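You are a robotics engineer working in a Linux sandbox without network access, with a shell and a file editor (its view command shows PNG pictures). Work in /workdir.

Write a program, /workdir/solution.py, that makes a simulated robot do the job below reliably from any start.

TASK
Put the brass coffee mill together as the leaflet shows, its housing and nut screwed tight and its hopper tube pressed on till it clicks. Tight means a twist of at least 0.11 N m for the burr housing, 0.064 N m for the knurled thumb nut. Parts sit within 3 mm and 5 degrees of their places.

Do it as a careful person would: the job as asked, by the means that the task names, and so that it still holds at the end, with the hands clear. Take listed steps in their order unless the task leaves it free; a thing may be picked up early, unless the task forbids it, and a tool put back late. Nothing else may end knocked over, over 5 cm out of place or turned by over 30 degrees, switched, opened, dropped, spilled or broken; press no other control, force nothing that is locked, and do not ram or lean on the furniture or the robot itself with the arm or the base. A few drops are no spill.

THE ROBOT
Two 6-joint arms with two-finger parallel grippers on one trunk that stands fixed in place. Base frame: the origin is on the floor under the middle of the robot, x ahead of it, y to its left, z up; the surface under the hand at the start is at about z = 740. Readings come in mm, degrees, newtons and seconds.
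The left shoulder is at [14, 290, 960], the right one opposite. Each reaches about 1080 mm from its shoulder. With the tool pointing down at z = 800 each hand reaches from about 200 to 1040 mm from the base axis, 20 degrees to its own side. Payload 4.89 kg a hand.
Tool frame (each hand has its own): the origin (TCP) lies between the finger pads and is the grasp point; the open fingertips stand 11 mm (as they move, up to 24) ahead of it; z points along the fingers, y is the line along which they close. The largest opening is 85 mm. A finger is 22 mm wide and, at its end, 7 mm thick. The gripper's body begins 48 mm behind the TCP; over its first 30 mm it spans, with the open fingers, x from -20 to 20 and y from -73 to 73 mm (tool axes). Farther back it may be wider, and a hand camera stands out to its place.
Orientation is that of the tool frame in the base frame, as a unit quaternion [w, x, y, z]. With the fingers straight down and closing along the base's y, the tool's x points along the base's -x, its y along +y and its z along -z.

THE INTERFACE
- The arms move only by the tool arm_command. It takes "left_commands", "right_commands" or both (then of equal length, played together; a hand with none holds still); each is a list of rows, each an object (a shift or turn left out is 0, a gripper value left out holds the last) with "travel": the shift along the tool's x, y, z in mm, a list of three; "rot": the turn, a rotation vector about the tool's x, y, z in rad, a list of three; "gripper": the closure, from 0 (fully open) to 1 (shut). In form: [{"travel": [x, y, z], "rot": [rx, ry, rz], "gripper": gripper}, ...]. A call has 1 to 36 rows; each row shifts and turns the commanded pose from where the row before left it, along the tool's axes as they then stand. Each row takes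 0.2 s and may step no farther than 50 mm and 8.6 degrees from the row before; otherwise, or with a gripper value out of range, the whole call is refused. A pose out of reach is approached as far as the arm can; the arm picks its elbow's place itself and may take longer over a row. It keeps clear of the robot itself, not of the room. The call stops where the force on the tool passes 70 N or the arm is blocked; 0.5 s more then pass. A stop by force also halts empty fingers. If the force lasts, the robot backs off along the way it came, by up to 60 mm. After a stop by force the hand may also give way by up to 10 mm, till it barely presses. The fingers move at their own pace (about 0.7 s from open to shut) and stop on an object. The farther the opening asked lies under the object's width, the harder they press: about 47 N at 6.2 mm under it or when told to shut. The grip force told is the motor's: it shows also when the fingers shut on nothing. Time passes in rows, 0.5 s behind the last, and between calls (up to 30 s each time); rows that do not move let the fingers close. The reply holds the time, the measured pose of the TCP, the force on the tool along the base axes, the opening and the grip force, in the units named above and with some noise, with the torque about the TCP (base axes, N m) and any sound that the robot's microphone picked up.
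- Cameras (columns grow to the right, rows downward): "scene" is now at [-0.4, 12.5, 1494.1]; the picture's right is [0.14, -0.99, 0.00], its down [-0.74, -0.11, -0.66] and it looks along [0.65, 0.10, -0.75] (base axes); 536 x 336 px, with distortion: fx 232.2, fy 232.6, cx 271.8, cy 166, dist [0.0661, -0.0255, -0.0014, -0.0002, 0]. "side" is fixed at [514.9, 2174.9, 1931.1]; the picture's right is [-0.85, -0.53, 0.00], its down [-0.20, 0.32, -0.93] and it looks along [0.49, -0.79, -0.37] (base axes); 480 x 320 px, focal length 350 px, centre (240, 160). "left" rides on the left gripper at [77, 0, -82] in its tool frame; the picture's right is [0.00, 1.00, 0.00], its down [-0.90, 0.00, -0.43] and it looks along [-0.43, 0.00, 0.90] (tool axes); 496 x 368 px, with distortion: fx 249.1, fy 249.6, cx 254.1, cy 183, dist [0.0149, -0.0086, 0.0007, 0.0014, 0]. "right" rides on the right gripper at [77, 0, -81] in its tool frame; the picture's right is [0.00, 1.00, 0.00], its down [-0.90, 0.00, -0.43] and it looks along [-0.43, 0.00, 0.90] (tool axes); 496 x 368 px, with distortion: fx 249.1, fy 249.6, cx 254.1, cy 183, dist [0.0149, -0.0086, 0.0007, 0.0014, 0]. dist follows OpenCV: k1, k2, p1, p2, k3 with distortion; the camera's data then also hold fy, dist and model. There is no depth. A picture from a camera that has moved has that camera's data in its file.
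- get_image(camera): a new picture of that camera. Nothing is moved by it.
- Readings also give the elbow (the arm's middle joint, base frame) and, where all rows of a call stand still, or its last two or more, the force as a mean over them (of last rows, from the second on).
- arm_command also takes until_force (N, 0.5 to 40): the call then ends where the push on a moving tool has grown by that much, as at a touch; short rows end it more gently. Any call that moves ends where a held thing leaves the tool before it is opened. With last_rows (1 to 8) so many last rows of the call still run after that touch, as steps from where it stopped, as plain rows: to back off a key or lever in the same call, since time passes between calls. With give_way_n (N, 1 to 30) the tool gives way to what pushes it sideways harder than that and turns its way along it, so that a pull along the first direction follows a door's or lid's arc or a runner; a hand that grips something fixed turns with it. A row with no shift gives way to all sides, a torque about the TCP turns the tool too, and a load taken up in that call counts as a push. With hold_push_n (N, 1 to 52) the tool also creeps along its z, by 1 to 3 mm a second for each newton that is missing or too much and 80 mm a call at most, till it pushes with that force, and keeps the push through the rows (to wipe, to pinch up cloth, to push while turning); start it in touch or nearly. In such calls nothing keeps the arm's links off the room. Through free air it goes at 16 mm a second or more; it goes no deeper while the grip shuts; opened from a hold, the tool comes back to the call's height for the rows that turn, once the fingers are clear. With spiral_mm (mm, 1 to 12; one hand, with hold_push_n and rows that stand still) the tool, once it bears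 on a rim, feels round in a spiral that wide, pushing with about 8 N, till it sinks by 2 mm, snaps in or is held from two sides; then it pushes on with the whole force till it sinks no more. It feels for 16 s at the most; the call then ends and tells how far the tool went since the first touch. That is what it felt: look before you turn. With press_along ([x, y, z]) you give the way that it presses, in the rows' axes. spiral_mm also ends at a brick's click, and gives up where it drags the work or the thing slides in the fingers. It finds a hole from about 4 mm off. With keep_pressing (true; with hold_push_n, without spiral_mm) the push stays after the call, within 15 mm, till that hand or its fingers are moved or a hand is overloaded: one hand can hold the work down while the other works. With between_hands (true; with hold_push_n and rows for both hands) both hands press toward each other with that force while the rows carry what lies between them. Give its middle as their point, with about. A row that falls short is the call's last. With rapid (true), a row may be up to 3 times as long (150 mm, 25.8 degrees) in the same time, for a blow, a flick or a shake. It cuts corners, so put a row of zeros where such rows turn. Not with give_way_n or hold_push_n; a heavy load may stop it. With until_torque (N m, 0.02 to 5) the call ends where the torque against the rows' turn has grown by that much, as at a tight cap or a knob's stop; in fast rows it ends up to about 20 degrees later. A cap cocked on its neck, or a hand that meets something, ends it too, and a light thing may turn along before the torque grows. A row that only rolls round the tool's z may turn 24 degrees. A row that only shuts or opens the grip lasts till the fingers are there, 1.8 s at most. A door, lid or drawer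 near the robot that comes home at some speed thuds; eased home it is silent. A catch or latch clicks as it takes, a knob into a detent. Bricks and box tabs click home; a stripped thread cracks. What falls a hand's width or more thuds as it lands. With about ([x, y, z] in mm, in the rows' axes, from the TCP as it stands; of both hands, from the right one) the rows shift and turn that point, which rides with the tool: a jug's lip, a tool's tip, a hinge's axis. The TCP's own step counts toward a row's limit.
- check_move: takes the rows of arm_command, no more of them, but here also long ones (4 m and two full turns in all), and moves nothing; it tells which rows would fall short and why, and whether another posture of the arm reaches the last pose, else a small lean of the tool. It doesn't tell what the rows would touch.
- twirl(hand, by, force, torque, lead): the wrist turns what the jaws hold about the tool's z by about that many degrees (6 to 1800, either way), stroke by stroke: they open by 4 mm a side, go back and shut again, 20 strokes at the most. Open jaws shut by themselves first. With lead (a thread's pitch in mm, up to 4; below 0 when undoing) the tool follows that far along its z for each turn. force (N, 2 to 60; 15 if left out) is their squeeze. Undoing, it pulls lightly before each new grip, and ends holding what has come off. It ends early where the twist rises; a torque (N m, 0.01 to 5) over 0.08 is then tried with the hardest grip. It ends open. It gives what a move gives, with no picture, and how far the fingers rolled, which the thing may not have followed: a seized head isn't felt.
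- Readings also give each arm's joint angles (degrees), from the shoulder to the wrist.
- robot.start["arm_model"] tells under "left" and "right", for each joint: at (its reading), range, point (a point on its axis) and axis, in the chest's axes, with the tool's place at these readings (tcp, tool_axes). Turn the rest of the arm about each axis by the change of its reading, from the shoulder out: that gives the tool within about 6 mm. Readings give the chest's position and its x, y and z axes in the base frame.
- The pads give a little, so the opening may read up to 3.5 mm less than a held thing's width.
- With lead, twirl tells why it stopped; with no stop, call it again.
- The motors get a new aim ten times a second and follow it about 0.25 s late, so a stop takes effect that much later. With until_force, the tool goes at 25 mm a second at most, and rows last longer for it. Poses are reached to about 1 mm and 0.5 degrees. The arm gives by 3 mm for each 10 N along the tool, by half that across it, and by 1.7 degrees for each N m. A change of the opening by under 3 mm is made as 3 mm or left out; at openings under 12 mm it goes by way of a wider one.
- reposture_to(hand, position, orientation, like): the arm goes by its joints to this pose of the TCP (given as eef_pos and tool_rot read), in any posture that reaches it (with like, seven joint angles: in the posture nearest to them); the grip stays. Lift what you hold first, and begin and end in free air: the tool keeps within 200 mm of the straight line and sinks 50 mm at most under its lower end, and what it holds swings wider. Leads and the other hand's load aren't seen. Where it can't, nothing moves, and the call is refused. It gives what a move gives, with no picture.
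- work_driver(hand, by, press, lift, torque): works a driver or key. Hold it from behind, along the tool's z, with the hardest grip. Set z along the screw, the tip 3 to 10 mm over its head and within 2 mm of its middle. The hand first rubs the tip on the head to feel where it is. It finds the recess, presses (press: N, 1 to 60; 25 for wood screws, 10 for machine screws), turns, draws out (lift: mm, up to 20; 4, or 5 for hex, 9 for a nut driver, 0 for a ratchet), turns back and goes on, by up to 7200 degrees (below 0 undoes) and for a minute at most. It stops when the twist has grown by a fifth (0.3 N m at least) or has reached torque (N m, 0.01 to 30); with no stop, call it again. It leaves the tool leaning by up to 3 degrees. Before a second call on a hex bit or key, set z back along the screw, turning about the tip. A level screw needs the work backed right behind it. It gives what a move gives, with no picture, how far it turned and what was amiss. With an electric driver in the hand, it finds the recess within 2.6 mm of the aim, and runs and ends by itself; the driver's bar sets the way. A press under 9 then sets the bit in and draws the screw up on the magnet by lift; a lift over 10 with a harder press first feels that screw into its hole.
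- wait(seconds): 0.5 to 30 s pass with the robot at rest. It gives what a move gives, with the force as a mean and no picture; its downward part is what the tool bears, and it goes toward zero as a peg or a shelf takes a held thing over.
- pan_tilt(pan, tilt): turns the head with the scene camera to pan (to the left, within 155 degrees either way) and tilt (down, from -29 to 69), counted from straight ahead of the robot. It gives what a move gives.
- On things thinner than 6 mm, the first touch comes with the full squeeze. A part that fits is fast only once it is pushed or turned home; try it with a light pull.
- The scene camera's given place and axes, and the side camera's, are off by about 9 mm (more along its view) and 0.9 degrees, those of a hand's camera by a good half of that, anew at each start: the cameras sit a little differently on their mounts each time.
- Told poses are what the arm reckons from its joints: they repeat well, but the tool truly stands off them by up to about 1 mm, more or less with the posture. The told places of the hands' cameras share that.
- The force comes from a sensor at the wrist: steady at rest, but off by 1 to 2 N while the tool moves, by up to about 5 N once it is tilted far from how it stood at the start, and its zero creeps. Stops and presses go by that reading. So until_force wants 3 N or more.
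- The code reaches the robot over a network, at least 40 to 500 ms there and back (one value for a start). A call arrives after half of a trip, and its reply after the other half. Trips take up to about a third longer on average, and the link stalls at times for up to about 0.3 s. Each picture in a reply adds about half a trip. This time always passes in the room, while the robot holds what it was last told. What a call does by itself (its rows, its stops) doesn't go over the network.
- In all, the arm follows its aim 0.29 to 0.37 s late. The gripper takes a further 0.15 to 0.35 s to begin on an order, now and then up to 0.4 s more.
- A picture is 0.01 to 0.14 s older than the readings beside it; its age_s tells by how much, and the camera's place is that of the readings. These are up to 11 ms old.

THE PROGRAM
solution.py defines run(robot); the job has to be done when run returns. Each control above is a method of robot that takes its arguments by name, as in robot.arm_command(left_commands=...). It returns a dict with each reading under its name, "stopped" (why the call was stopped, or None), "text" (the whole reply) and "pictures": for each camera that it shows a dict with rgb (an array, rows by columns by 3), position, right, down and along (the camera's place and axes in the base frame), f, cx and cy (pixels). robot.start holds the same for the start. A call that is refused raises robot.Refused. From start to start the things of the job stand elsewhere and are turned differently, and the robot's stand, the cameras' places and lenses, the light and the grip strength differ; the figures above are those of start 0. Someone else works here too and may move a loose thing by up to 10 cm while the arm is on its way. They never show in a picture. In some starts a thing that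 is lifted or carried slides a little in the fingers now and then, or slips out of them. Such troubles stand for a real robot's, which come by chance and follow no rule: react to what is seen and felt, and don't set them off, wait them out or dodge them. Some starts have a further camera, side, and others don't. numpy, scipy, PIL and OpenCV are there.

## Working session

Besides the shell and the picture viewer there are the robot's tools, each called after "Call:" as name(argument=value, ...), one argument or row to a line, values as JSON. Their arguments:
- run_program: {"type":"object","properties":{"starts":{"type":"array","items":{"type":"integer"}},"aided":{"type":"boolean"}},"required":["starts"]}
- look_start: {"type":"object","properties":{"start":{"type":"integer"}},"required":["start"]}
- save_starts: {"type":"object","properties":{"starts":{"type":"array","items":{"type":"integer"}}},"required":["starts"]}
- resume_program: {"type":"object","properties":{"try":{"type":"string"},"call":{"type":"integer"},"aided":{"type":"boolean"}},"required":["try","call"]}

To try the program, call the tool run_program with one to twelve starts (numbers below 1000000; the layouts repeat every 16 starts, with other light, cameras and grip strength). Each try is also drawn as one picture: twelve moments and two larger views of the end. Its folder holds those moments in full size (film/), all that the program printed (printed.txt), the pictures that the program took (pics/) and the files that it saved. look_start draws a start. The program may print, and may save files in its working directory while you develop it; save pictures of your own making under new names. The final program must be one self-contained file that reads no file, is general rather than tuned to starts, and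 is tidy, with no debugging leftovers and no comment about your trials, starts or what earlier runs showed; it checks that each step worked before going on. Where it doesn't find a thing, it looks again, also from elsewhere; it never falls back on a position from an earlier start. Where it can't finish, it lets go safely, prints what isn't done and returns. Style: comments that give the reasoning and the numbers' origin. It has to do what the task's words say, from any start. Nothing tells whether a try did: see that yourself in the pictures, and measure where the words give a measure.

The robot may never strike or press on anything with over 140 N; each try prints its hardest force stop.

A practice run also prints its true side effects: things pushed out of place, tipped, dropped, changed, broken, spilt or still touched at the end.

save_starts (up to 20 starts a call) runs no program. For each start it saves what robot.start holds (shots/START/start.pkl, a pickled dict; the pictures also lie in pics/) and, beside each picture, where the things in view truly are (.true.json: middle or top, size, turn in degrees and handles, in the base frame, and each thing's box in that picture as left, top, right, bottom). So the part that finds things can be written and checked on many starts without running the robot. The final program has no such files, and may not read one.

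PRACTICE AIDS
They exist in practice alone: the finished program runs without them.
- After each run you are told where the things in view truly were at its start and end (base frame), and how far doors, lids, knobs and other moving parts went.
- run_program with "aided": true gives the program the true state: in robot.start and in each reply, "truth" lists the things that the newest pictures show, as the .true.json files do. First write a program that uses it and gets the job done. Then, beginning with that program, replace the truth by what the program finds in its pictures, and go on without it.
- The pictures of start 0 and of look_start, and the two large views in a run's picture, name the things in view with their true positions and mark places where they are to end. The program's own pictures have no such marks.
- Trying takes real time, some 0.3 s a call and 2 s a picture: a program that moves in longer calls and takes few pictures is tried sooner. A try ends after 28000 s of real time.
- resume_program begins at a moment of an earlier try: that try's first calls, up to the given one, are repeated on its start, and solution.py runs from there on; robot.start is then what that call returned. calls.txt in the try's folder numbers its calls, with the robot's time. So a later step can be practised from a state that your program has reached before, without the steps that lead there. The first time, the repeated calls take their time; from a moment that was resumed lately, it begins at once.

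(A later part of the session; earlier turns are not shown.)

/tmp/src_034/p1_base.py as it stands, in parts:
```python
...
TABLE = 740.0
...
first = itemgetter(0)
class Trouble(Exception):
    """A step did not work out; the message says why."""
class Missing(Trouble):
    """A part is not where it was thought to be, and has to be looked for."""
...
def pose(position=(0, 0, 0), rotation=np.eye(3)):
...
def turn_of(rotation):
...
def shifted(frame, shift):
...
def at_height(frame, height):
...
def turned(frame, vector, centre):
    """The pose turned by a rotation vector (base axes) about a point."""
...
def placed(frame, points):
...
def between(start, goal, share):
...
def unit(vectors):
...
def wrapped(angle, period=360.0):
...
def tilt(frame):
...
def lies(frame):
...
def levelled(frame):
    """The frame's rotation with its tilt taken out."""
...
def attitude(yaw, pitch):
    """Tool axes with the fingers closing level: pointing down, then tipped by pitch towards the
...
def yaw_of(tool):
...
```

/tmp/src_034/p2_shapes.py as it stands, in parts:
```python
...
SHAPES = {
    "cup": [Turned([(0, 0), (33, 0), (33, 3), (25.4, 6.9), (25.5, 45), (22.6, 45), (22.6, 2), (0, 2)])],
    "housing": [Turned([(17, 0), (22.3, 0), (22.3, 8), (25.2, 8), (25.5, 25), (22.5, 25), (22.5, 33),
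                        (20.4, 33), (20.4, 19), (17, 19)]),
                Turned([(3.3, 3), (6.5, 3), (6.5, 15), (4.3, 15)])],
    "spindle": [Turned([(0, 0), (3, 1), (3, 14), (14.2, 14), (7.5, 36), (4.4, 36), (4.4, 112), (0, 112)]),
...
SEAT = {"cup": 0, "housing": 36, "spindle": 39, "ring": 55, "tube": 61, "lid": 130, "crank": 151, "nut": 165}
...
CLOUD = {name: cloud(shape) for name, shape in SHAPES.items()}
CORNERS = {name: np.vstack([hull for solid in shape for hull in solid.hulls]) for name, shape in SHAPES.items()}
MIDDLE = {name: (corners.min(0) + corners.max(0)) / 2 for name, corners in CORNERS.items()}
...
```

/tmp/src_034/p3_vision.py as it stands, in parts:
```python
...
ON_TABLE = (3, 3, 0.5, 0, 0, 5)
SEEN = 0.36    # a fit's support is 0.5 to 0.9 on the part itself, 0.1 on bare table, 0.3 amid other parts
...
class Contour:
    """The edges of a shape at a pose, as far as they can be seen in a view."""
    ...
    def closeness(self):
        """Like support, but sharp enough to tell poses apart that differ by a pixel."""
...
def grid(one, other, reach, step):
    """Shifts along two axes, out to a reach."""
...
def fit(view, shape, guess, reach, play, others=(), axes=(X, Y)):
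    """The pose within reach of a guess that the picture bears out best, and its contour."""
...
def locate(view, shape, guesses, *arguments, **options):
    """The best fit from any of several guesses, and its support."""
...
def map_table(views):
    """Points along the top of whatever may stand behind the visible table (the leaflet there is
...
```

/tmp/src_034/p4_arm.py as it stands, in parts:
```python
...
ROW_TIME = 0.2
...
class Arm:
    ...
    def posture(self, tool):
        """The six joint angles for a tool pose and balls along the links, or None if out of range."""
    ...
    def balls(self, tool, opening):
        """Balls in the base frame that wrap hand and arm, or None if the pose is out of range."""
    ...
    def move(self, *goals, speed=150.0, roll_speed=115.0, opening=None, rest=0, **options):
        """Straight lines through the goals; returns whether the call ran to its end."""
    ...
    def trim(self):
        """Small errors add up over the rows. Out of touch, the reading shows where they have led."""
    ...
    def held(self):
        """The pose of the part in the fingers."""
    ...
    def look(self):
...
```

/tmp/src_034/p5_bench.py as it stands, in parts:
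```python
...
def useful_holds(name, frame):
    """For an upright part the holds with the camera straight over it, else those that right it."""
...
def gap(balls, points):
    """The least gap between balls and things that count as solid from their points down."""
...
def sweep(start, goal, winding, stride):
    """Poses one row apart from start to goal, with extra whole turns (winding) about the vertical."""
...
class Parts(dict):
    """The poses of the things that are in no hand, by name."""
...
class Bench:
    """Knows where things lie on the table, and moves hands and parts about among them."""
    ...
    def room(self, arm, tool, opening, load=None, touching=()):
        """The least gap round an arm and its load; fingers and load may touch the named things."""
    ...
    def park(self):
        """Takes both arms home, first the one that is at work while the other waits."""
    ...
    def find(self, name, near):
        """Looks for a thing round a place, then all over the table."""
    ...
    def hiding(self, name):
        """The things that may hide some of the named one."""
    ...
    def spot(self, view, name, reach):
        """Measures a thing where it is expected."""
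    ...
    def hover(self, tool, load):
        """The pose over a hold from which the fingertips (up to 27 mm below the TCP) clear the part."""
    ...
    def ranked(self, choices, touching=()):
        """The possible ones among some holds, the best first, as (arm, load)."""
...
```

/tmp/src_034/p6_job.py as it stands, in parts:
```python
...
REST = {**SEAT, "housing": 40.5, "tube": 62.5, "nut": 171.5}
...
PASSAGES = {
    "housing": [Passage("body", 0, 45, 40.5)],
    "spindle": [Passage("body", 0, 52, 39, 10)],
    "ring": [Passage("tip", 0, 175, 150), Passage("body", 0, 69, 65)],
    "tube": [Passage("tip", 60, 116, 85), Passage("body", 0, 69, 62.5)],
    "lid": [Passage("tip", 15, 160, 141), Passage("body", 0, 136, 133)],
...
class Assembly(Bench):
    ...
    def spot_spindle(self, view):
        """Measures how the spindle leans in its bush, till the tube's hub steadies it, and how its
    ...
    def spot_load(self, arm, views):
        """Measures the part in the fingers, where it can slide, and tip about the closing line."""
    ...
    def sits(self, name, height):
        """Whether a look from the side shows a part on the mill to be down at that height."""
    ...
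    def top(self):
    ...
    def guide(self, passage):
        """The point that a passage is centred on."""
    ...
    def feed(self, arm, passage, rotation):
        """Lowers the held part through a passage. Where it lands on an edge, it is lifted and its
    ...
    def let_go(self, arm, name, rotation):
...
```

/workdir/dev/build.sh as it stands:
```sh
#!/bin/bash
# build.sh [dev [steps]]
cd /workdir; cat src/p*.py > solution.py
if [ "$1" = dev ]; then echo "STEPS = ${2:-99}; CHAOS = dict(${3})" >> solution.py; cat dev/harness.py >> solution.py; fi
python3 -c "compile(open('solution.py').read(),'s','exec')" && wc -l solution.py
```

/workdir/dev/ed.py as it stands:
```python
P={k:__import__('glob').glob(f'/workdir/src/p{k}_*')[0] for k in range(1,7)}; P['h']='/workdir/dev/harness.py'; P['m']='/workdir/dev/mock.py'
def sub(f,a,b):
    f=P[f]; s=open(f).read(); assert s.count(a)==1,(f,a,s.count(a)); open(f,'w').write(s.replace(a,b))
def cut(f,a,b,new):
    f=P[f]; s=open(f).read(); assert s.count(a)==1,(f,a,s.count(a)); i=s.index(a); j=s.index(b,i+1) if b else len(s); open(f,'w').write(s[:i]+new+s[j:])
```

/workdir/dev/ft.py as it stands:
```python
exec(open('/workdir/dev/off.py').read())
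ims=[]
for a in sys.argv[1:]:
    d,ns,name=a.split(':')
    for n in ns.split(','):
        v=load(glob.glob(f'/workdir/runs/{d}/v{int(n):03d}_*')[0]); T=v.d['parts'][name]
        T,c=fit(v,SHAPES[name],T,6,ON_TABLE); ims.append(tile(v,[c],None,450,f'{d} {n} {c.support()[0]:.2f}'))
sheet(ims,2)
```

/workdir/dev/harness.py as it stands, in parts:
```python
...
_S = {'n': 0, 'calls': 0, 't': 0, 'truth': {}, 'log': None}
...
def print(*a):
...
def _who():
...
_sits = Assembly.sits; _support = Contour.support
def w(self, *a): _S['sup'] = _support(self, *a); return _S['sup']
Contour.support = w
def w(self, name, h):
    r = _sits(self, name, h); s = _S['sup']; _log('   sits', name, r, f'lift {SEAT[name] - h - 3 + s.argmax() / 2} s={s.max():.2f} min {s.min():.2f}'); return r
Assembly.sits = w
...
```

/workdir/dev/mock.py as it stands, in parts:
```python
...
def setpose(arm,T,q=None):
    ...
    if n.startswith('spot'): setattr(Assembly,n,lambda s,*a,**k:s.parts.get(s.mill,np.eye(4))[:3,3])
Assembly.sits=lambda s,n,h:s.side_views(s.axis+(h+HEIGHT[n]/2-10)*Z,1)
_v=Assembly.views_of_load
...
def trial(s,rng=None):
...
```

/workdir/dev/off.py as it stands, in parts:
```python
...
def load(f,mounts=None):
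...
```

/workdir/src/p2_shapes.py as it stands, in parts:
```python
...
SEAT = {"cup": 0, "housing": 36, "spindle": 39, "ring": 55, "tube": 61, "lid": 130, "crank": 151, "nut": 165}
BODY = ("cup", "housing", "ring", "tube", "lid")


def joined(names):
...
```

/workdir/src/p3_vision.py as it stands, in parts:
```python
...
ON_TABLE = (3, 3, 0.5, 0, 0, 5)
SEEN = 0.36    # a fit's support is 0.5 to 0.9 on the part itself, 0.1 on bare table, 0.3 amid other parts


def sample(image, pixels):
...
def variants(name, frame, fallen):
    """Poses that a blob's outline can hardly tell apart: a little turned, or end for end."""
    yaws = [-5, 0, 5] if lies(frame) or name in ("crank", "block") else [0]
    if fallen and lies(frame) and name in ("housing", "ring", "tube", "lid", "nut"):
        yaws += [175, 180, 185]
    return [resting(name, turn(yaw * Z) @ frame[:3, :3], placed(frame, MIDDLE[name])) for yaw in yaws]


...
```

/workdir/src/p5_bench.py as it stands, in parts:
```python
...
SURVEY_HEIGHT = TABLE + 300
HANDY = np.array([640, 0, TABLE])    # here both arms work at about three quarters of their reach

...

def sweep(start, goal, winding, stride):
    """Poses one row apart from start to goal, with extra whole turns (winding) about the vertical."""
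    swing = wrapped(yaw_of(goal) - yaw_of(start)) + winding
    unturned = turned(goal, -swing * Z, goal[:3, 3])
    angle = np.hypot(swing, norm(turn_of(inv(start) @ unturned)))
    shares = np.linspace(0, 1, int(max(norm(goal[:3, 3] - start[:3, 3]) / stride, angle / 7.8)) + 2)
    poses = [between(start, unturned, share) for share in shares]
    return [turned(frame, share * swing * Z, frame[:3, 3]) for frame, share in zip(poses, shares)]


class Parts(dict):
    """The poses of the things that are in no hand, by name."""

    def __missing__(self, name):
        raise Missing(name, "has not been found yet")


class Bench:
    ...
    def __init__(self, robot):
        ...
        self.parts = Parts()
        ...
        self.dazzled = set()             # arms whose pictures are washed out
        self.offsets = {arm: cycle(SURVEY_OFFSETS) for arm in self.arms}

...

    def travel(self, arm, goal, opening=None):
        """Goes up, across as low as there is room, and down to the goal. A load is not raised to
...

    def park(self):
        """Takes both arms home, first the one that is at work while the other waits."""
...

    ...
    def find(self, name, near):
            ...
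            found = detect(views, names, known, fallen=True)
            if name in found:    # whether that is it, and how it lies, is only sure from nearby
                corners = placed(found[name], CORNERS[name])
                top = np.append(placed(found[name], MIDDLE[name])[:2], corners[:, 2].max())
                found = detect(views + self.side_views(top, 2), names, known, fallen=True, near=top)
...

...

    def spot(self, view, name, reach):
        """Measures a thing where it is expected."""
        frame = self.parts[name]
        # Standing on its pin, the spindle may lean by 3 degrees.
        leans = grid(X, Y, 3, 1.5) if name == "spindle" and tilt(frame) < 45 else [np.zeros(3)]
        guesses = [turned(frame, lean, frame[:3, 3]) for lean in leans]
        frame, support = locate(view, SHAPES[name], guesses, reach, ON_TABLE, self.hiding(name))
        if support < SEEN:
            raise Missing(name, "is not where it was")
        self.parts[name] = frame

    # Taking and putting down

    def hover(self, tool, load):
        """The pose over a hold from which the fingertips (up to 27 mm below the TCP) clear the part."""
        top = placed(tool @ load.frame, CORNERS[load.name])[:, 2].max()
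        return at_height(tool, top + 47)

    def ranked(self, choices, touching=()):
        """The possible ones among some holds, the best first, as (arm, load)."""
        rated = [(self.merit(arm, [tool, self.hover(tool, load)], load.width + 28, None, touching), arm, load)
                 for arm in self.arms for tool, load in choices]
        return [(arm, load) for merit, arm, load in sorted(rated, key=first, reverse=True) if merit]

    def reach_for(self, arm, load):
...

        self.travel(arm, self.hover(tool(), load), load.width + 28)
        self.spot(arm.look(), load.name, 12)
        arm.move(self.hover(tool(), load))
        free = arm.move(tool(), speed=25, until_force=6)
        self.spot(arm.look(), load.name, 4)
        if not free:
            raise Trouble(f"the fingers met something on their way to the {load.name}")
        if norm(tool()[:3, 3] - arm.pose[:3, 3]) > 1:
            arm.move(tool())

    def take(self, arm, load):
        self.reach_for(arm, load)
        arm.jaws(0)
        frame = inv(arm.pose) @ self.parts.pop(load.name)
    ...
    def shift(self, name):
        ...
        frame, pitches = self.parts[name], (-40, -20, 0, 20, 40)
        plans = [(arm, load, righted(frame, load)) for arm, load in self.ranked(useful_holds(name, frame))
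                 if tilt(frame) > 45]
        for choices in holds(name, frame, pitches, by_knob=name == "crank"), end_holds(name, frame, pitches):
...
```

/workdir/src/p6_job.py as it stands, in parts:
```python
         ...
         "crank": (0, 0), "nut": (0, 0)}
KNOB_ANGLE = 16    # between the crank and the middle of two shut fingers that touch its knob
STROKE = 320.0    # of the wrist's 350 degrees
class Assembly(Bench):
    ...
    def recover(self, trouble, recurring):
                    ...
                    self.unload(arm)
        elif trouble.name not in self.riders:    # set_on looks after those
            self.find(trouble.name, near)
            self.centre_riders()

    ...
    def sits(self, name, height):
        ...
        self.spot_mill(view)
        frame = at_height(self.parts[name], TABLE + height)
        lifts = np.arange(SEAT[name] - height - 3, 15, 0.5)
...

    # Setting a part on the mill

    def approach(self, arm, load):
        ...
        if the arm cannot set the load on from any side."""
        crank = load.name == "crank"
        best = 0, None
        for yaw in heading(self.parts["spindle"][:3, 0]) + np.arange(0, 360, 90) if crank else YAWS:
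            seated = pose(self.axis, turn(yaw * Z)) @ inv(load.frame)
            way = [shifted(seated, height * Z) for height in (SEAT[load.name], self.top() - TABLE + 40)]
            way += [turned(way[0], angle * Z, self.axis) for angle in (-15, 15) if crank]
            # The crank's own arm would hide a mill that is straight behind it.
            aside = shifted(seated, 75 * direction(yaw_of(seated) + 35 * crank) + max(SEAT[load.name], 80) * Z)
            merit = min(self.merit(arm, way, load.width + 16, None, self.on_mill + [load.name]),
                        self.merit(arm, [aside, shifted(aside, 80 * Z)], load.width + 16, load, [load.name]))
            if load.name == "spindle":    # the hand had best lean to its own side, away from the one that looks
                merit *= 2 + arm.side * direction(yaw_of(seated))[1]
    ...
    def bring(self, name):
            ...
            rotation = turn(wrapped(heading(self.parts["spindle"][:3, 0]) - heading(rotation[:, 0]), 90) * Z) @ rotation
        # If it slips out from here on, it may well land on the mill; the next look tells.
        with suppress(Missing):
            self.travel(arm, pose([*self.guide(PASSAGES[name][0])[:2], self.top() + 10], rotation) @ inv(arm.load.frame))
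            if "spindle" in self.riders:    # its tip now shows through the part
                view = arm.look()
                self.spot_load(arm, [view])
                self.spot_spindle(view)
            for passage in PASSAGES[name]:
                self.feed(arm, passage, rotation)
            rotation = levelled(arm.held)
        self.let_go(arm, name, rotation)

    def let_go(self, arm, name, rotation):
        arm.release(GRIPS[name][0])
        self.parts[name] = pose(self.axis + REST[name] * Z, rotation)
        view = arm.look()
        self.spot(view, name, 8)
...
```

View /tmp/m.png

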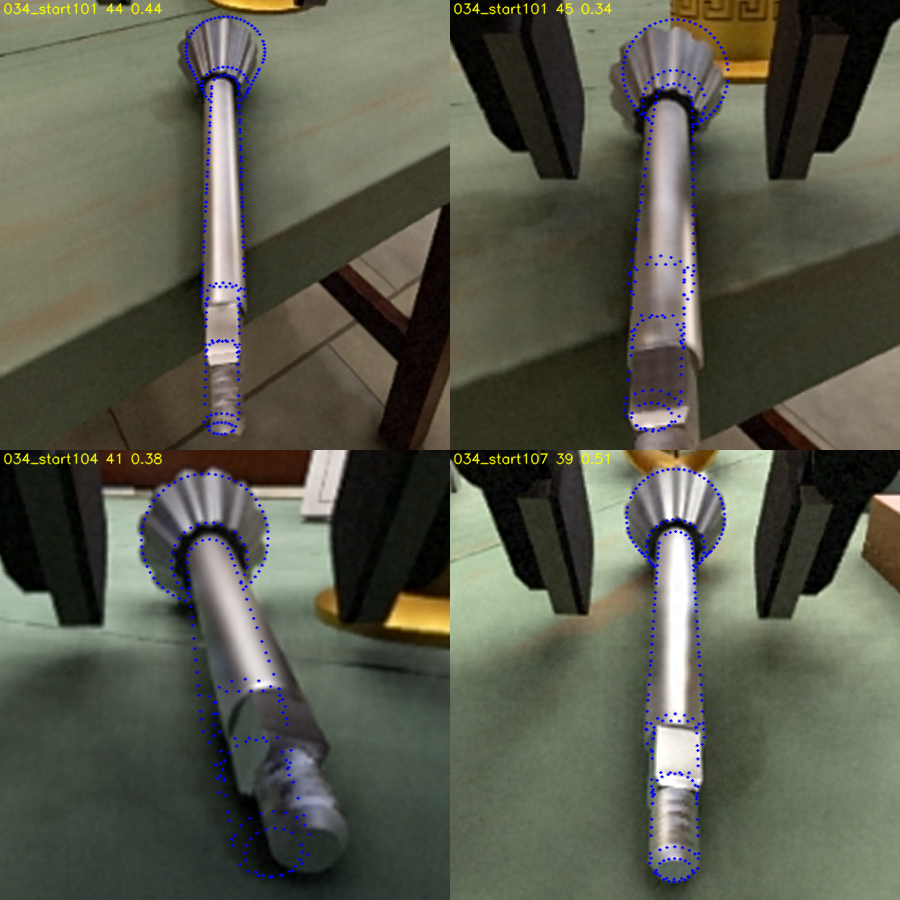

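```bash
cd /workdir && sed -i 's/None,450/None,300/; s/sheet(ims,2)/sheet(ims,4)/' dev/ft.py && rm /tmp/m.png && python3 dev/ft.py 034_start103:40,41,42:ring 034_start103:107:crank
cat > dev/state.py <<'E'
# state(file) -> Assembly with the believed state of that picture (mock arms)
exec(open('/workdir/dev/mock.py').read().split("if __name__")[0])
def state(d,n):
    v=load(glob.glob(f'/workdir/runs/{d}/v{n:03d}_*')[0])
    class R: start=pickle.load(open('/workdir/shots/0/start.pkl','rb')); Refused=OSError
    A=Assembly(R); A.parts=Parts(v.d['parts']); A.mill=v.d['mill']
    V=[load(f) for f in sorted(glob.glob(f'/workdir/runs/{d}/v00[1-8]_*'))]; A.walls,A.spots=map_table(V)
    for a in A.arms: a.aim=a.station=a.home; setpose(a,a.home)
    return A
E
cat > /tmp/a.py <<'E'
exec(open('/workdir/dev/state.py').read())
A=state('034_start103',106); f=A.parts['crank']; print(f[:3,3],f[:3,2],{k:T[:2,3].round() for k,T in A.parts.items()})
for tool,l in useful_holds('crank',f):
    print(yaw_of(tool),tool[:3,2],[(round(A.room(a,tool,47),1),round(A.room(a,A.hover(tool,l),47),1),round(A.room(a,tool,47,None,['crank']),1)) for a in A.arms])
E
python3 /tmp/a.py
```

```text
[705.66  87.83 749.94] [-0.84 -0.54  0.  ] {'nut': array([746., -30.]), 'block': array([666., -53.]), 'spindle': array([561.,  29.]), 'mill up to the lid': array([561.,  29.]), 'crank': array([706.,  88.])}
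-147.09016797194752 [ 0.59  0.38 -0.71] [(np.float64(-40.3), np.float64(-24.2), np.float64(-40.3)), (-inf, -inf, -inf)]
32.90983202805248 [ 0.48  0.31 -0.82] [(np.float64(-28.0), np.float64(4.9), np.float64(-28.0)), (np.float64(3.7), np.float64(31.8), np.float64(12.5))]
32.90983202805248 [ 0.59  0.38 -0.71] [(np.float64(-40.3), np.float64(-24.2), np.float64(-40.3)), (np.float64(-4.9), np.float64(32.5), np.float64(-4.9))]
```

View /tmp/m.png

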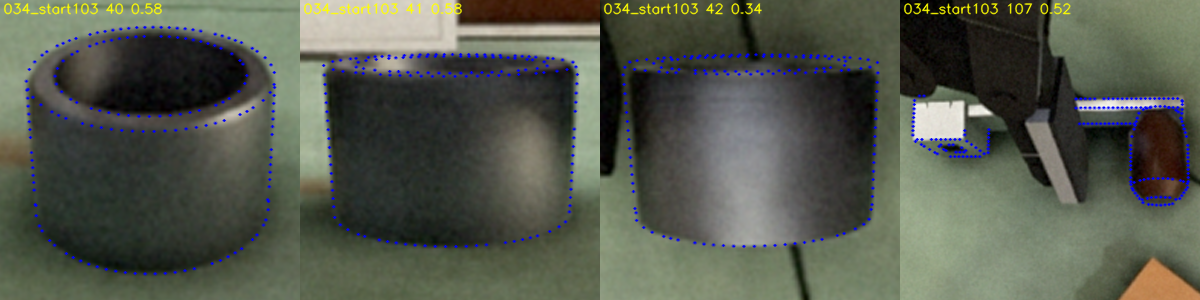

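```bash
cd /workdir && cat > /tmp/e.py <<'E'
exec(open('/workdir/dev/ed.py').read())
sub(3,"""0.3 amid other parts
""","""0.3 amid other parts
FAINT = 0.27   # the fluted spindle, and parts on their sides, get as little as 0.3
""")
# sweep with a bow
cut(5,"def sweep(","class Parts",'''def sweep(start, goal, stride, winding=0, bow=0):
    """Poses one row apart from start to goal, with extra whole turns about the vertical (winding)
    and bowed out to the left."""
    swing = wrapped(yaw_of(goal) - yaw_of(start)) + winding
    unturned = turned(goal, -swing * Z, goal[:3, 3])
    angle, way = np.hypot(swing, norm(turn_of(inv(start) @ unturned))), goal[:3, 3] - start[:3, 3]
    shares = np.linspace(0, 1, int(max(np.hypot(norm(way), np.pi * bow) / stride, angle / 7.8)) + 2)
    poses = [shifted(between(start, unturned, share), bow * np.sin(np.pi * share) * unit(np.cross(Z, way)))
             for share in shares]
    return [turned(frame, share * swing * Z, frame[:3, 3]) for frame, share in zip(poses, shares)]


''')
cut(5,"    def travel(","    def park(",'''    def ways(self, arm, goal, stride):
        """The ways across to a goal, the best first. So that a load would not fall far or on
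        something, it goes round things rather than over them, and is raised as late as can be."""
        low, high = sorted((arm.aim[2, 3], goal[2, 3]))
        under, over = np.arange(low, high, 30), np.arange(high, max(high, 1100) + 1, 30)
        heights, bows = (np.r_[under, over], BOWS) if arm.load else (np.r_[over, under], [0])
        for nearer, height in product((0, 0.1, 0.25), heights):
            inner = ends = [at_height(end, height) if arm.posture(at_height(end, height)) else end
                            for end in (arm.aim, goal)]
            if nearer:    # if the hand cannot turn on the direct way, it turns pointing down, nearer to the shoulder
                inner = [pose(end[:3, 3] + nearer * (arm.shoulder - end[:3, 3]) * [1, 1, 0], attitude(yaw_of(end), 0))
                         for end in ends]
            if all(self.room(arm, tool, arm.opening, arm.load) > 2 for tool in ends + inner):
                for bow, winding in product(bows, (0, 360, -360)):
                    yield (sweep(ends[0], inner[0], stride) + sweep(*inner, stride, winding, bow)
                           + sweep(inner[1], ends[1], stride))

    def passable(self, arm, way, opening, overhang):
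        """Whether there is room on a way, and a load strays no more than so far from mid-table."""
        if not all(map(arm.posture, way)):
            return False
        if arm.load:
            stray = cdist((way @ arm.load.frame)[:, :2, 3], self.spots[:, :2]).min(1)
            if stray.max() > max(overhang, stray[0], stray[-1]):
                return False
        # Start and goal may be tight places; away from them the margin grows to 15 mm.
        places = np.array(way)[:, :3, 3]
        margins = np.minimum(2 + cdist(places, places[[0, -1]]).min(1) / 4, 15)
        return all(self.room(arm, tool, opening, arm.load) > margin for tool, margin in zip(way, margins))

    def travel(self, arm, goal, opening=None):
        """Goes up, across and down to the goal, once the other arm is out of the way."""
        other = self.other(arm)
        if norm(other.aim[:3, 3] - other.station[:3, 3]) > 30:
            self.travel(other, other.station)
        speed = 130 if arm.load else 220
        for overhang in (20, np.inf) if arm.load else (np.inf,):
            for way in self.ways(arm, goal, speed * ROW_TIME):
                if self.passable(arm, way, max(arm.opening, opening or 0), overhang):
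                    arm.move(*way, goal, speed=speed, opening=opening, rest=1)
                    if arm.stopped or norm(arm.pose[:3, 3] - goal[:3, 3]) > 20:
                        arm.aim = arm.pose
                        raise Trouble(f"the {arm.name} arm was stopped on its way")
                    return arm.trim()
        raise Trouble(f"there is no free way for the {arm.name} arm")

''')
sub(5,"""HANDY = np""","""BOWS = (0, 35, -35, 70, -70, 110, -110, 150, -150)    # detours round what is in a load's way
HANDY = np""")
sub(5,"""        self.offsets =""","""        self.doubtful = {"tube"}         # parts that may turn out to stand on their heads
        self.offsets =""")
sub(5,"""            if name in found:
                return self""","""            if name in found:
                self.doubtful.add(name)
                return self""")
cut(5,"    def spot(self","    # Taking and",'''    def spot(self, view, name, reach):
        """Measures a thing where it is expected."""
        frame = self.parts[name]
        guesses, least = [frame], SEEN
        if lies(frame):
            guesses, least = [turned(frame, yaw * Z, placed(frame, MIDDLE[name])) for yaw in range(-6, 7, 3)], FAINT
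        elif name == "spindle":    # standing on its pin, it may lean by 3 degrees
            guesses, least = [turned(frame, lean, frame[:3, 3]) for lean in grid(X, Y, 3, 1.5)], FAINT
        frame, support = locate(view, SHAPES[name], guesses, reach, ON_TABLE, self.hiding(name))
        if support < least:
            raise Missing(name, "is not where it was")
        self.parts[name] = frame

    def check_upright(self, views, name):
        """Which way up a round part stands is only sure from close above."""
        frame = self.parts[name]
        sides = frame, turned(frame, 180 * X, placed(frame, MIDDLE[name]))
        upright, inverted = (sum(fit(view, SHAPES[name], side, 3, ON_TABLE, self.hiding(name))[1].closeness()
                                 for view in views) for side in sides)
        if inverted > upright:
            self.parts[name] = sides[1]
            raise Trouble(f"the {name} stands on its head")

''')
cut(5,"        self.travel(arm, self.hover(tool(), load), load.width + 28)","        if norm(tool()",'''        self.travel(arm, self.hover(tool(), load), load.width + 28)
        above = arm.look()
        self.spot(above, load.name, 12)
        arm.move(self.hover(tool(), load))
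        free = arm.move(tool(), speed=25, until_force=6)
        close = arm.look()
        self.spot(close, load.name, 4)
        plumb = tilt(self.parts[load.name]) < 45 and close.tool[2, 0] > 0.5
        if plumb and load.name in self.doubtful.intersection(REVERSIBLE):
            self.check_upright([above, close], load.name)
        if not free:
            raise Trouble(f"the fingers met something on their way to the {load.name}")
''')
sub(3,'''name in ("housing", "ring", "tube", "lid", "nut"):''','name in REVERSIBLE:')
sub(2,'''"tube", "lid")
''','''"tube", "lid")
REVERSIBLE = ("housing", "ring", "tube", "lid", "nut")    # these look much the same end for end
''')
sub(5,"""for arm, load in self.ranked(useful_holds(name, frame))
""","""for arm, load in self.ranked(useful_holds(name, frame), [name])
""")
# job
sub(6,"""        elif trouble.name not in self.riders:    # set_on looks after those
            self.find(trouble.name, near)
""","""        elif trouble.name in self.riders:
            with suppress(Trouble):    # if it is not on the table, set_on looks for it on the mill
                self.find(trouble.name, near)
        else:
            self.find(trouble.name, near)
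""")
cut(6,"        frame = at_height(self.parts[name], TABLE + height)","    # Setting a part",'''        frame = pose(self.axis + height * Z, levelled(self.parts[name]))
        lifts = np.arange(SEAT[name] - height - 3, 15, 0.5)
        lean, slack, least = SEATING[name]
        # The first two solids leave out the crank's knob, which tells nothing about its hub.
        support = np.max([Contour(view, SHAPES[name][:2], turned(frame, angle, frame[:3, 3]), self.hiding(name))
                          .support(np.outer(lifts, Z)) for angle in grid(X, Y, lean, 1)], axis=0)
        lift = lifts[support.argmax()] if support.max() > least else np.nan
        self.parts[name] = at_height(self.parts[name], TABLE + height + (lift if abs(lift) > slack else 0))
        return lift <= slack

''')
sub(6,"""KNOB_ANGLE = 16""","""# For the look from the side: how far a seated part may lean (degrees) and seem too high (mm), and
# a support halfway between those that it gets when it sits and when it is absent or cocked.
SEATING = {"housing": (0, 2.5, 0.38), "spindle": (4, 8, 0.3), "ring": (0, 2.5, 0.46), "tube": (0, 2.5, 0.48),
           "lid": (0, 2.5, 0.36), "crank": (6, 4, 0.3), "nut": (0, 2.5, 0.36)}
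KNOB_ANGLE = 16""")
cut(6,"        # If it slips out from here on","    def let_go",'''        try:
            self.travel(arm, pose([*self.guide(PASSAGES[name][0])[:2], self.top() + 10], rotation) @ inv(arm.load.frame))
            if "spindle" in self.riders:    # its tip now shows through the part
                view = arm.look()
                self.spot_load(arm, [view])
                self.spot_spindle(view)
            for passage in PASSAGES[name]:
                self.feed(arm, passage, rotation)
        except Missing:    # from here it may well have fallen into its place
            self.parts[name] = pose(self.axis + REST[name] * Z, rotation)
            raise
        self.let_go(arm, name, levelled(arm.held))

''')
sub('h',"def w(self, *a): _S['sup'] = _support(self, *a); return _S['sup']","""def w(self, *a):
    r = _support(self, *a)
    if 'sits' in _who().split('<')[0] and r.max() > _S['sup'].max(): _S['sup'] = r
    return r""")
sub('h',"    r = _sits(self, name, h);","    _S['sup'] = np.zeros(1); r = _sits(self, name, h);")
E
python3 /tmp/e.py && cat > /tmp/a.py <<'E'
exec(open('/workdir/dev/off.py').read())
rows=pickle.load(open('/tmp/sits.pkl','rb'))
class J(Assembly):
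    def __init__(s,v): s.parts=Parts(v.d['parts']); s.mill=v.d['mill']; s.arms=[]; s.square=0j; s.side_views=lambda *a:[v]
S=[0]; o=Contour.support
def w(s,*a):
    r=o(s,*a)
    if a and a[0][:,2].any() and r.max()>np.max(S[0]): S[0]=r
    return r
Contour.support=w
import time
for name,d,last,tr,l0,s0,f in sorted(rows):
    if name in('spindle','crank') and d[2]=='4':
        S[0]=0; t=time.time(); r=J(load(f)).sits(name,SEAT[name]); print(name[0],d[9:],tr,r,S[0].argmax()/2-3,round(S[0].max(),2),end=' | ')
print(time.time()-t)
E
python3 /tmp/a.py; cat > /tmp/b.py <<'E'
exec(open('/workdir/dev/mock.py').read().split("if __name__")[0])
Assembly.check_upright=lambda *a:None
o=Bench.passable; H=[]
def w(s,arm,way,op,ov):
    r=o(s,arm,way,op,ov)
    if r and arm.load:
        P=np.array(way)[:,:3,3]; L=norm(np.diff(P,axis=0),axis=1).sum(); h=placed(way[len(way)//2]@arm.load.frame,CORNERS[arm.load.name])[:,2].min()-740
        if norm(P[0]-P[-1])>80 or L>100: H.append(f"{arm.load.name[:2]}{h:.0f}/{L/max(1,norm(P[0]-P[-1])):.1f}{'!'*(ov>99)}")
    return r
Bench.passable=w
for s in range(16): H.clear(); trial(s); print('    ',*H)
E
sed -i 's/^Assembly.sits=/Assembly.check_upright=lambda *a:None\nAssembly.sits=/' dev/mock.py; python3 /tmp/b.py | cut -c1-130
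```

```text
c 100 away True 0.5 0.32 | c 100 z-2t3 True 0.0 0.64 | c 103 z-2t3 True 1.0 0.42 | c 104 z-3t4 True -1.0 0.62 | c 109 z-3t4 True -0.5 0.54 | c 96 away False 12.0 0.23 | c 96 z-6t6 True -0.5 0.56 | c 98 z-6t7 True 0.0 0.41 | c 99 z-6t6 True 0.5 0.38 | c 99 z-6t6 True 0.0 0.36 | c 99 z-1t2 True -1.0 0.4 | s 100 z-1t4 True 0.5 0.44 | s 100 z0t0 True 2.0 0.55 | s 102 z0t0 True 2.5 0.47 | s 103 z0t0 True 1.5 0.51 | s 104 away False 3.0 0.17 | s 104 z0t0 True 1.5 0.54 | s 105 z-1t3 True 2.0 0.52 | s 107 z0t0 True 1.5 0.5 | s 109 away False 10.0 0.17 | s 109 z0t0 True 0.5 0.45 | s 96 z0t0 True 0.0 0.45 | s 97 away False 0.5 0.21 | s 98 z0t0 True 1.0 0.52 | s 99 z0t0 True 2.5 0.52 | 1.026181697845459
[96, -24, 21] 0  ok [640.04 -20.04] ['cup', 'tube', 'tube'] 468s cpu 13
     cu40/1.0 ho80/1.0 sp60/1.0 ri25/1.4 tu25/1.0 li25/1.0 cr25/1.0 nu145/1.1
[110, 35, -10] 1  ok [667.07  19.94] ['cup', 'tube'] 478s cpu 20
     cu40/1.0 ho55/1.0 sp60/1.1! tu170/1.0 cr181/1.0 cr181/1.4 nu25/1.0
[-116, -26, 19] 2  ok [582.95 -90.01] ['cup', 'tube', 'tube', 'crank'] 515s cpu 12
     cu25/1.0 ho55/1.0 sp60/1.0 ri55/1.0 tu25/1.2 li25/1.0 cr100/1.2 cr55/1.0 cr181/2.2 nu25/1.3
[95, 51, -9] 3  ok [676.95 -89.97] ['cup', 'tube'] 457s cpu 10
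     cu25/1.0 ho25/1.4 sp60/1.0 ri25/1.0 tu80/1.1 li25/1.0 cr25/1.0 nu25/1.0
[114, 24, -21] 4  ok [616.95  20.03] ['cup', 'tube'] 456s cpu 13
     cu25/1.0 sp60/1.0 ri55/1.0 tu55/1.7 cr145/1.3 cr181/1.4 nu25/1.0
[-104, 31, -14] 5  ok [ 625. -144.] ['tube', 'tube'] 457s cpu 12
     ho55/1.4 sp60/1.0 ri55/1.1 tu55/1.0 li55/1.0 cr55/1.1 cr181/1.4 nu25/1.0
[83, 23, -21] 6  ok [647.95 -69.96] ['cup', 'tube'] 464s cpu 10
     cu25/1.1 ho80/1.0 sp60/1.0 ri25/1.0 li25/1.0 cr25/1.0 cr181/1.4 nu25/1.0
[-79, 55, 10] 7  ok [572.31  40.  ] ['cup', 'tube'] 460s cpu 12
     cu40/1.2 ho55/1.1 sp60/1.1 ri55/1.0 cr55/2.3 cr181/1.4 nu55/1.0
[62, -27, 17] 8  ok [627. 138.] ['tube'] 445s cpu 13
     ho80/1.0 sp60/1.0 ri55/1.3 tu110/1.2 li25/1.1 cr55/1.0 cr181/1.4 nu25/1.0
[-100, -25, 20] 9  ok [641.02   0.07] ['cup', 'tube'] 456s cpu 13
     cu40/1.3 ho55/1.1 sp60/1.0 ri80/1.2 tu55/1.0 li55/1.0 cr55/1.1 cr181/1.4 nu25/1.0
[-74, 60, 15] 10  ok [567.93  39.99] ['cup', 'tube'] 461s cpu 14
     cu40/1.0 ho55/1.0 sp60/1.1 ri25/1.1 tu55/1.0 li55/1.0 cr181/1.0
[118, 28, -16] 11  ok [633.84  69.96] ['cup', 'tube', 'tube'] 490s cpu 12
     cu25/1.0 ho25/1.1 sp60/1.2 ri55/1.7 li25/1.1 cr181/1.0 cr181/1.4 nu25/1.0
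[-77, 42, -2] 12  ok [637.96  40.02] ['cup', 'tube', 'tube', 'crank'] 531s cpu 14
     cu25/1.0 ho25/1.1 sp110/1.8 ri55/1.0 tu55/1.1 cr25/1.0 cr181/1.2 nu25/1.0
[47, -43, 1] 13  ok [683.02 -79.99] ['cup', 'tube'] 469s cpu 15
     cu70/1.0 ho25/1.3 sp60/1.3 li25/1.0 cr181/1.0 cr181/1.4 nu25/1.3
[-110, -50, 10] 14  ok [688.05  -0.03] ['cup', 'tube', 'tube'] 500s cpu 12
     cu25/1.0 ho25/1.0 sp60/1.0 tu25/1.3 li160/1.0 cr25/1.0 cr181/1.4 nu25/1.0
[-118, -28, 16] 15  ok [614.81 -60.05] ['cup', 'tube'] 462s cpu 11
     cu70/1.0 ho55/1.0 sp60/1.4 tu25/1.0 li25/1.0 cr25/1.0 cr181/1.4 nu25/1.0
```

```bash
cd /workdir && cat > /tmp/e.py <<'E'
exec(open('/workdir/dev/ed.py').read())
sub(6,'"crank": (6, 4, 0.3)','"crank": (6, 4, 0.34)')
sub(6,"""            if load.name == "spindle":    # the hand had""","""            if merit and self.room(arm, shifted(aside, (25 - height) * Z), load.width, load, [load.name]) > 4:
                merit *= 1.5    # it can come there low, over bare table
            if load.name == "spindle":    # the hand had""")
sub(6,"""        crank = load.name == "crank"
""","""        crank, height = load.name == "crank", max(SEAT[load.name], 80)
""")
sub(6,"+ max(SEAT[load.name], 80) * Z)","+ height * Z)")
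sub(6,"way = [shifted(seated, height * Z) for height in (","way = [shifted(seated, level * Z) for level in (")
E
python3 /tmp/e.py; python3 /tmp/b.py | cut -c1-130 | grep -v " ok "
```

```text
     cu40/1.0 ho80/1.0 sp60/1.0 ri25/1.4 tu25/1.0 li25/1.0 cr25/1.0 nu145/1.1
     cu40/1.0 ho55/1.0 sp60/1.1! tu170/1.0 cr181/1.0 cr181/1.4 nu25/1.0
     cu25/1.0 ho55/1.0 sp60/1.0 ri140/1.0 tu25/1.2 li25/1.0 cr100/1.2 cr181/1.2 cr181/1.4 nu25/1.3
     cu25/1.0 ho25/1.4 sp60/1.0 ri25/1.0 tu80/1.1 li25/1.0 cr25/1.0 nu25/1.0
     cu25/1.0 sp60/1.0 ri55/1.0 tu55/1.7 cr145/1.3 cr181/1.4 nu25/1.0
     ho55/1.4 sp60/1.0 ri55/1.1 tu55/1.0 li55/1.0 cr55/1.1 cr181/1.4 nu25/1.0
     cu25/1.1 ho80/1.0 sp60/1.0 ri25/1.0 li25/1.0 cr25/1.0 cr181/1.4 nu25/1.0
     cu40/1.2 ho80/1.0 sp60/1.1 ri55/1.1 cr145/1.0 cr181/1.4 nu55/1.1
     ho80/1.0 sp60/1.0 ri55/1.3 tu110/1.2 li25/1.1 cr25/1.4 cr181/1.4 nu25/1.0
     cu40/1.3 ho55/1.1 sp60/1.0 ri25/1.3 tu55/1.0 li55/1.0 cr55/1.1 cr181/1.4 nu25/1.0
     cu40/1.0 ho55/1.0 sp60/1.1 ri25/1.1 tu55/1.0 li55/1.0 cr181/1.0
     cu25/1.0 ho25/1.1 sp60/1.2 ri80/1.5! tu25/1.3 li25/1.0 cr25/1.5! cr181/1.4 nu25/1.0
     cu25/1.0 ho25/1.1 sp110/1.8 ri55/1.0 tu25/1.0 cr25/1.0 cr181/1.2 nu25/1.0
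     cu70/1.0 ho25/1.3 sp60/1.3 li25/1.0 cr181/1.0 cr181/1.4 nu25/1.3
     cu25/1.0 ho25/1.0 sp60/1.0 tu25/1.3 li160/1.0 cr25/1.0 cr181/1.4 nu25/1.0
     cu70/1.0 ho55/1.0 sp60/1.4 tu25/1.0 li25/1.0 cr25/1.0 cr181/1.4 nu25/1.0
```

```bash
cd /workdir && cat > /tmp/c.py <<'E'
exec(open('/workdir/dev/mock.py').read().split("if __name__")[0])
o=Bench.travel
def worst(s,arm,tool):
    b=arm.balls(tool,arm.opening)
    if b is None: return 'reach'
    L=np.insert(placed(tool@arm.load.frame,CLOUD[arm.load.name]),3,5.,axis=1)
    g=min([(gap(x,placed(f,CLOUD[n])),k+'-'+n[-5:]) for n,f in s.parts.items() for k,x in (('f',b[:14]),('b',b[14:]),('L',L))]+[(gap(b,s.walls),'wall')])
    return f'{g[1]} {g[0]:.0f}'
def w(s,arm,goal,opening=None):
    if arm.load and arm.load.name==W and arm.held[2,3]<790 and sys._getframe(1).f_code.co_name=='bring':
        a,b=arm.aim,at_height(goal,arm.aim[2,3]); way=sweep(a,b,26)
        print(W,arm.name,a[:3,3].round(),round(yaw_of(a)),b[:2,3].round(),round(yaw_of(b)),[worst(s,arm,t) for t in way[::max(1,len(way)//5)]+[b]])
    o(s,arm,goal,opening)
Bench.travel=w
import io,contextlib
for s,W in (0,'housing'),(2,'ring'),(14,'lid'),(10,'crank'),(1,'tube'),(6,'housing'),(9,'lid'),(0,'nut'),(13,'crank'):
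    f=io.StringIO()
    with contextlib.redirect_stdout(f): trial(s)
    print(s,[l for l in f.getvalue().split('\n') if W+' ' in l][0][:200])
E
python3 /tmp/c.py
```

```text
0 housing right [831.  13. 796.] -210 [566.  10.] -202 ['f-block 53', 'f-block 49', 'f-cup 30', 'f-cup 3', 'L-cup -4', 'L-cup -1', 'f-tube 12']
2 [-116, -26, 19] ring left [592. 128. 796.] 45 [ 504. -111.] -165 ['f-block 84', 'f-block 65', 'L-using 66', 'L-using 30', 'L-using 10', 'L-using 26', 'L-using 26']
14 [-110, -50, 10] lid left [869. 383. 792.] -120 [616. -35.] -154 ['wall 154', 'b- tube 118', 'b-indle 61', 'b- tube 16', 'f- tube -12', 'L- tube 20']
10 [-74, 60, 15] crank right [ 546. -131.  793.] -53 [487.  37.] -210 ['f-block 73', 'f-block 81', 'L-e lid 67', 'f-e lid 42', 'f-e lid 29', 'f-e lid 27', 'f-e lid 29']
1 [110, 35, -10] tube left [678. 165. 830.] -75 [596. -16.] -153 ['b-indle 24', 'b-indle -10', 'b-indle -8', 'f-indle -17', 'L- ring -5', 'L- ring 6', 'L- ring 20']
6 housing left [849. 139. 797.] -135 [570. -89.] -166 ['f-lid 66', 'b-tube 53', 'f-tube 21', 'L-tube -4', 'f-cup -4', 'L-cup 21']
9 [-100, -25, 20] lid left [521. 321. 792.] 30 [700.  55.] 43 ['f-nut 124', 'f-nut 81', 'L-nut 47', 'L-nut 26', 'L-nut 38', 'L-block 9', 'L-block 9', 'wall 4']
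0 [96, -24, 21] nut right [ 572. -161.  793.] -15 [601.  53.] -242 ['f-crank 34', 'b-crank -22', 'b-crank -34', 'b-e lid -38', 'f-e lid -21', 'f-e lid 4', 'f-e lid 35', 'f-e lid 35']
13 [47, -43, 1] crank right [ 548. -364.  793.] 77 [ 726. -149.] -90 ['b-e lid 113', 'b-e lid 86', 'b-block 98', 'b-block 80', 'L-e lid 56', 'L-e lid -4', 'L-e lid 5']
```

```bash
cd /workdir && cat > /tmp/e.py <<'E'
exec(open('/workdir/dev/ed.py').read())
cut(6,"            if merit and self.room(arm, shifted(aside","            if load.name == \"spindle\":    # the hand had","""            if merit and arm.load:    # it is best to come there straight and low, and keep off the table's border
                merit *= 1 + self.passable(arm, sweep(arm.aim, at_height(aside, arm.aim[2, 3]), 30), load.width, 20)
                merit /= 1 + self.stray([aside @ load.frame])[0] / 60
""")
sub(5,"""            stray = cdist((way @ arm.load.frame)[:, :2, 3], self.spots[:, :2]).min(1)
""","""            stray = self.stray(way @ arm.load.frame)
""")
sub(5,"""    def passable(""",'''    def stray(self, frames):
        """How far each pose is outside the safe middle of the table."""
        return cdist(np.array(frames)[:, :2, 3], self.spots[:, :2]).min(1)

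    def passable(''')
sub(5,"and a load strays no more than so far from mid-table.","and a load strays no further than the overhang.")
E
python3 /tmp/e.py; python3 /tmp/b.py | cut -c1-130 | grep -v " ok "
```

```text
     cu40/1.0 ho80/1.0 sp60/1.0 ri25/1.4 tu25/1.0 tu25/1.0 tu25/1.0 tu25/1.0 li25/1.0 li25/1.0 li25/1.0 li25/1.0 li25/1.0 li25/1.0
     cu40/1.0 ho55/1.0 sp60/1.5 tu25/1.0 tu25/1.0 li25/1.0 li25/1.0 cr25/1.0 cr181/1.4 nu25/1.0 nu25/1.0 nu25/1.0 nu25/1.0 nu25/1.
     cu25/1.0 ho55/1.0 ri25/1.0 ri25/1.0 ri25/1.0 ri25/1.0 ri25/1.0 ri25/1.0 ri25/1.0 tu55/1.1 li25/1.0 li25/1.0 li25/1.0 li25/1.0
     cu25/1.0 ho25/1.4 sp60/1.0 ri25/1.0 ri25/1.0 ri25/1.0 tu55/1.2 li25/1.0 li25/1.0 li25/1.0 li25/1.0 li25/1.0 li25/1.0 li25/1.0
     cu25/1.0 ho25/1.0 sp60/1.0 ri25/1.6 tu25/1.0 tu25/1.0 tu25/1.0 tu25/1.0 li25/1.0 cr25/1.0 cr25/1.0 cr181/1.4 nu25/1.0 nu25/1.
     ho55/1.4 sp60/1.0 ri55/1.1 tu55/1.0 li55/1.0 cr55/1.1 cr181/1.4 nu25/1.0 nu25/1.0 nu25/1.0 nu25/1.0 nu25/1.0 nu25/1.0 nu25/1.
     cu25/1.1 ho80/1.2 sp60/1.0 ri25/1.0 ri25/1.0 ri25/1.0 ri25/1.0 ri25/1.0 ri25/1.0 ri25/1.0 tu25/1.0 tu25/1.0 li25/1.0 li25/1.0
     cu40/1.2 ho80/1.0 sp60/1.1 ri55/1.1 li25/1.0 li25/1.0 cr145/1.0 cr181/1.4 nu165/1.6
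     ho25/1.0 ho25/1.0 sp80/1.0 ri25/1.0 ri25/1.0 ri25/1.0 ri25/1.0 ri25/1.0 ri25/1.0 tu55/1.4 li25/1.0 li25/1.0 li25/1.0 li25/1.0
     cu40/1.3 ho80/1.0 sp60/1.0 ri25/1.0 tu25/1.0 tu25/1.0 tu25/1.0 tu25/1.0 tu25/1.0 li25/1.0 li25/1.0 cr55/1.1 cr181/1.4 nu25/1.
     cu40/1.0 ho55/1.0 sp60/1.1 ri25/1.0 ri25/1.0 ri25/1.0 ri25/1.0 tu25/1.0 tu25/1.0 tu25/1.0 tu25/1.0 tu25/1.0 li25/1.0 li25/1.0
     cu25/1.0 ho25/1.1 sp60/1.2 ri80/1.0 tu25/1.0 tu25/1.0 tu25/1.0 li25/1.3 cr25/1.0 cr25/1.0 cr181/1.4 nu25/1.0 nu25/1.0
     cu25/1.0 ho25/1.0 ho25/1.0 ho25/1.0 ho25/1.0 ho25/1.0 ho25/1.0 ho25/1.0 sp110/1.6 ri55/1.0 tu25/1.0 tu25/1.0 tu25/1.0 tu25/1.
     cu70/1.0 sp60/1.1 sp80/1.4 ri25/1.0 ri25/1.0 ri55/1.0 tu25/1.0 tu25/1.0 tu25/1.0 li25/1.0 li25/1.0 li25/1.0 li25/1.0 li25/1.0
     cu25/1.0 ho25/1.0 ho25/1.0 ho25/1.0 ho25/1.0 ho25/1.0 ho25/1.0 ho25/1.0 ho25/1.0 ho25/1.0 sp60/1.0 tu25/1.6 li25/1.0 li25/1.0
     cu70/1.0 ho55/1.0 sp60/1.4 ri25/1.0 tu25/1.0 tu25/1.0 tu25/1.0 tu25/1.0 li25/1.0 li25/1.0 li25/1.0 li25/1.0 li25/1.0 li25/1.0
```

```bash
cd /workdir && sed -i "s/if r and arm.load:/if r and arm.load and sys._getframe(1).f_code.co_name=='travel':/" /tmp/b.py && cp /tmp/b.py dev/carry.py && python3 dev/carry.py > /tmp/o.txt; grep -c " ok " /tmp/o.txt; grep -v " ok " /tmp/o.txt | tr ' ' '\n' | grep -v "cr181/1.4" | grep -oE "[0-9]+/" | sort -n | uniq -c | tr '\n' ' '; grep -o "cpu.*" /tmp/o.txt | tr '\n' ' '; dev/build.sh dev; cp -r src /tmp/src_035
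```

```text
16
     63 25/       5 40/      17 55/      13 60/       2 70/       7 80/       1 81/       1 100/       1 110/       1 145/       1 165/       1 181/ cpu 12 cpu 11 cpu 14 cpu 11 cpu 13 cpu 14 cpu 11 cpu 18 cpu 13 cpu 13 cpu 14 cpu 11 cpu 13 cpu 13 cpu 23 cpu 14 1855 solution.py
```

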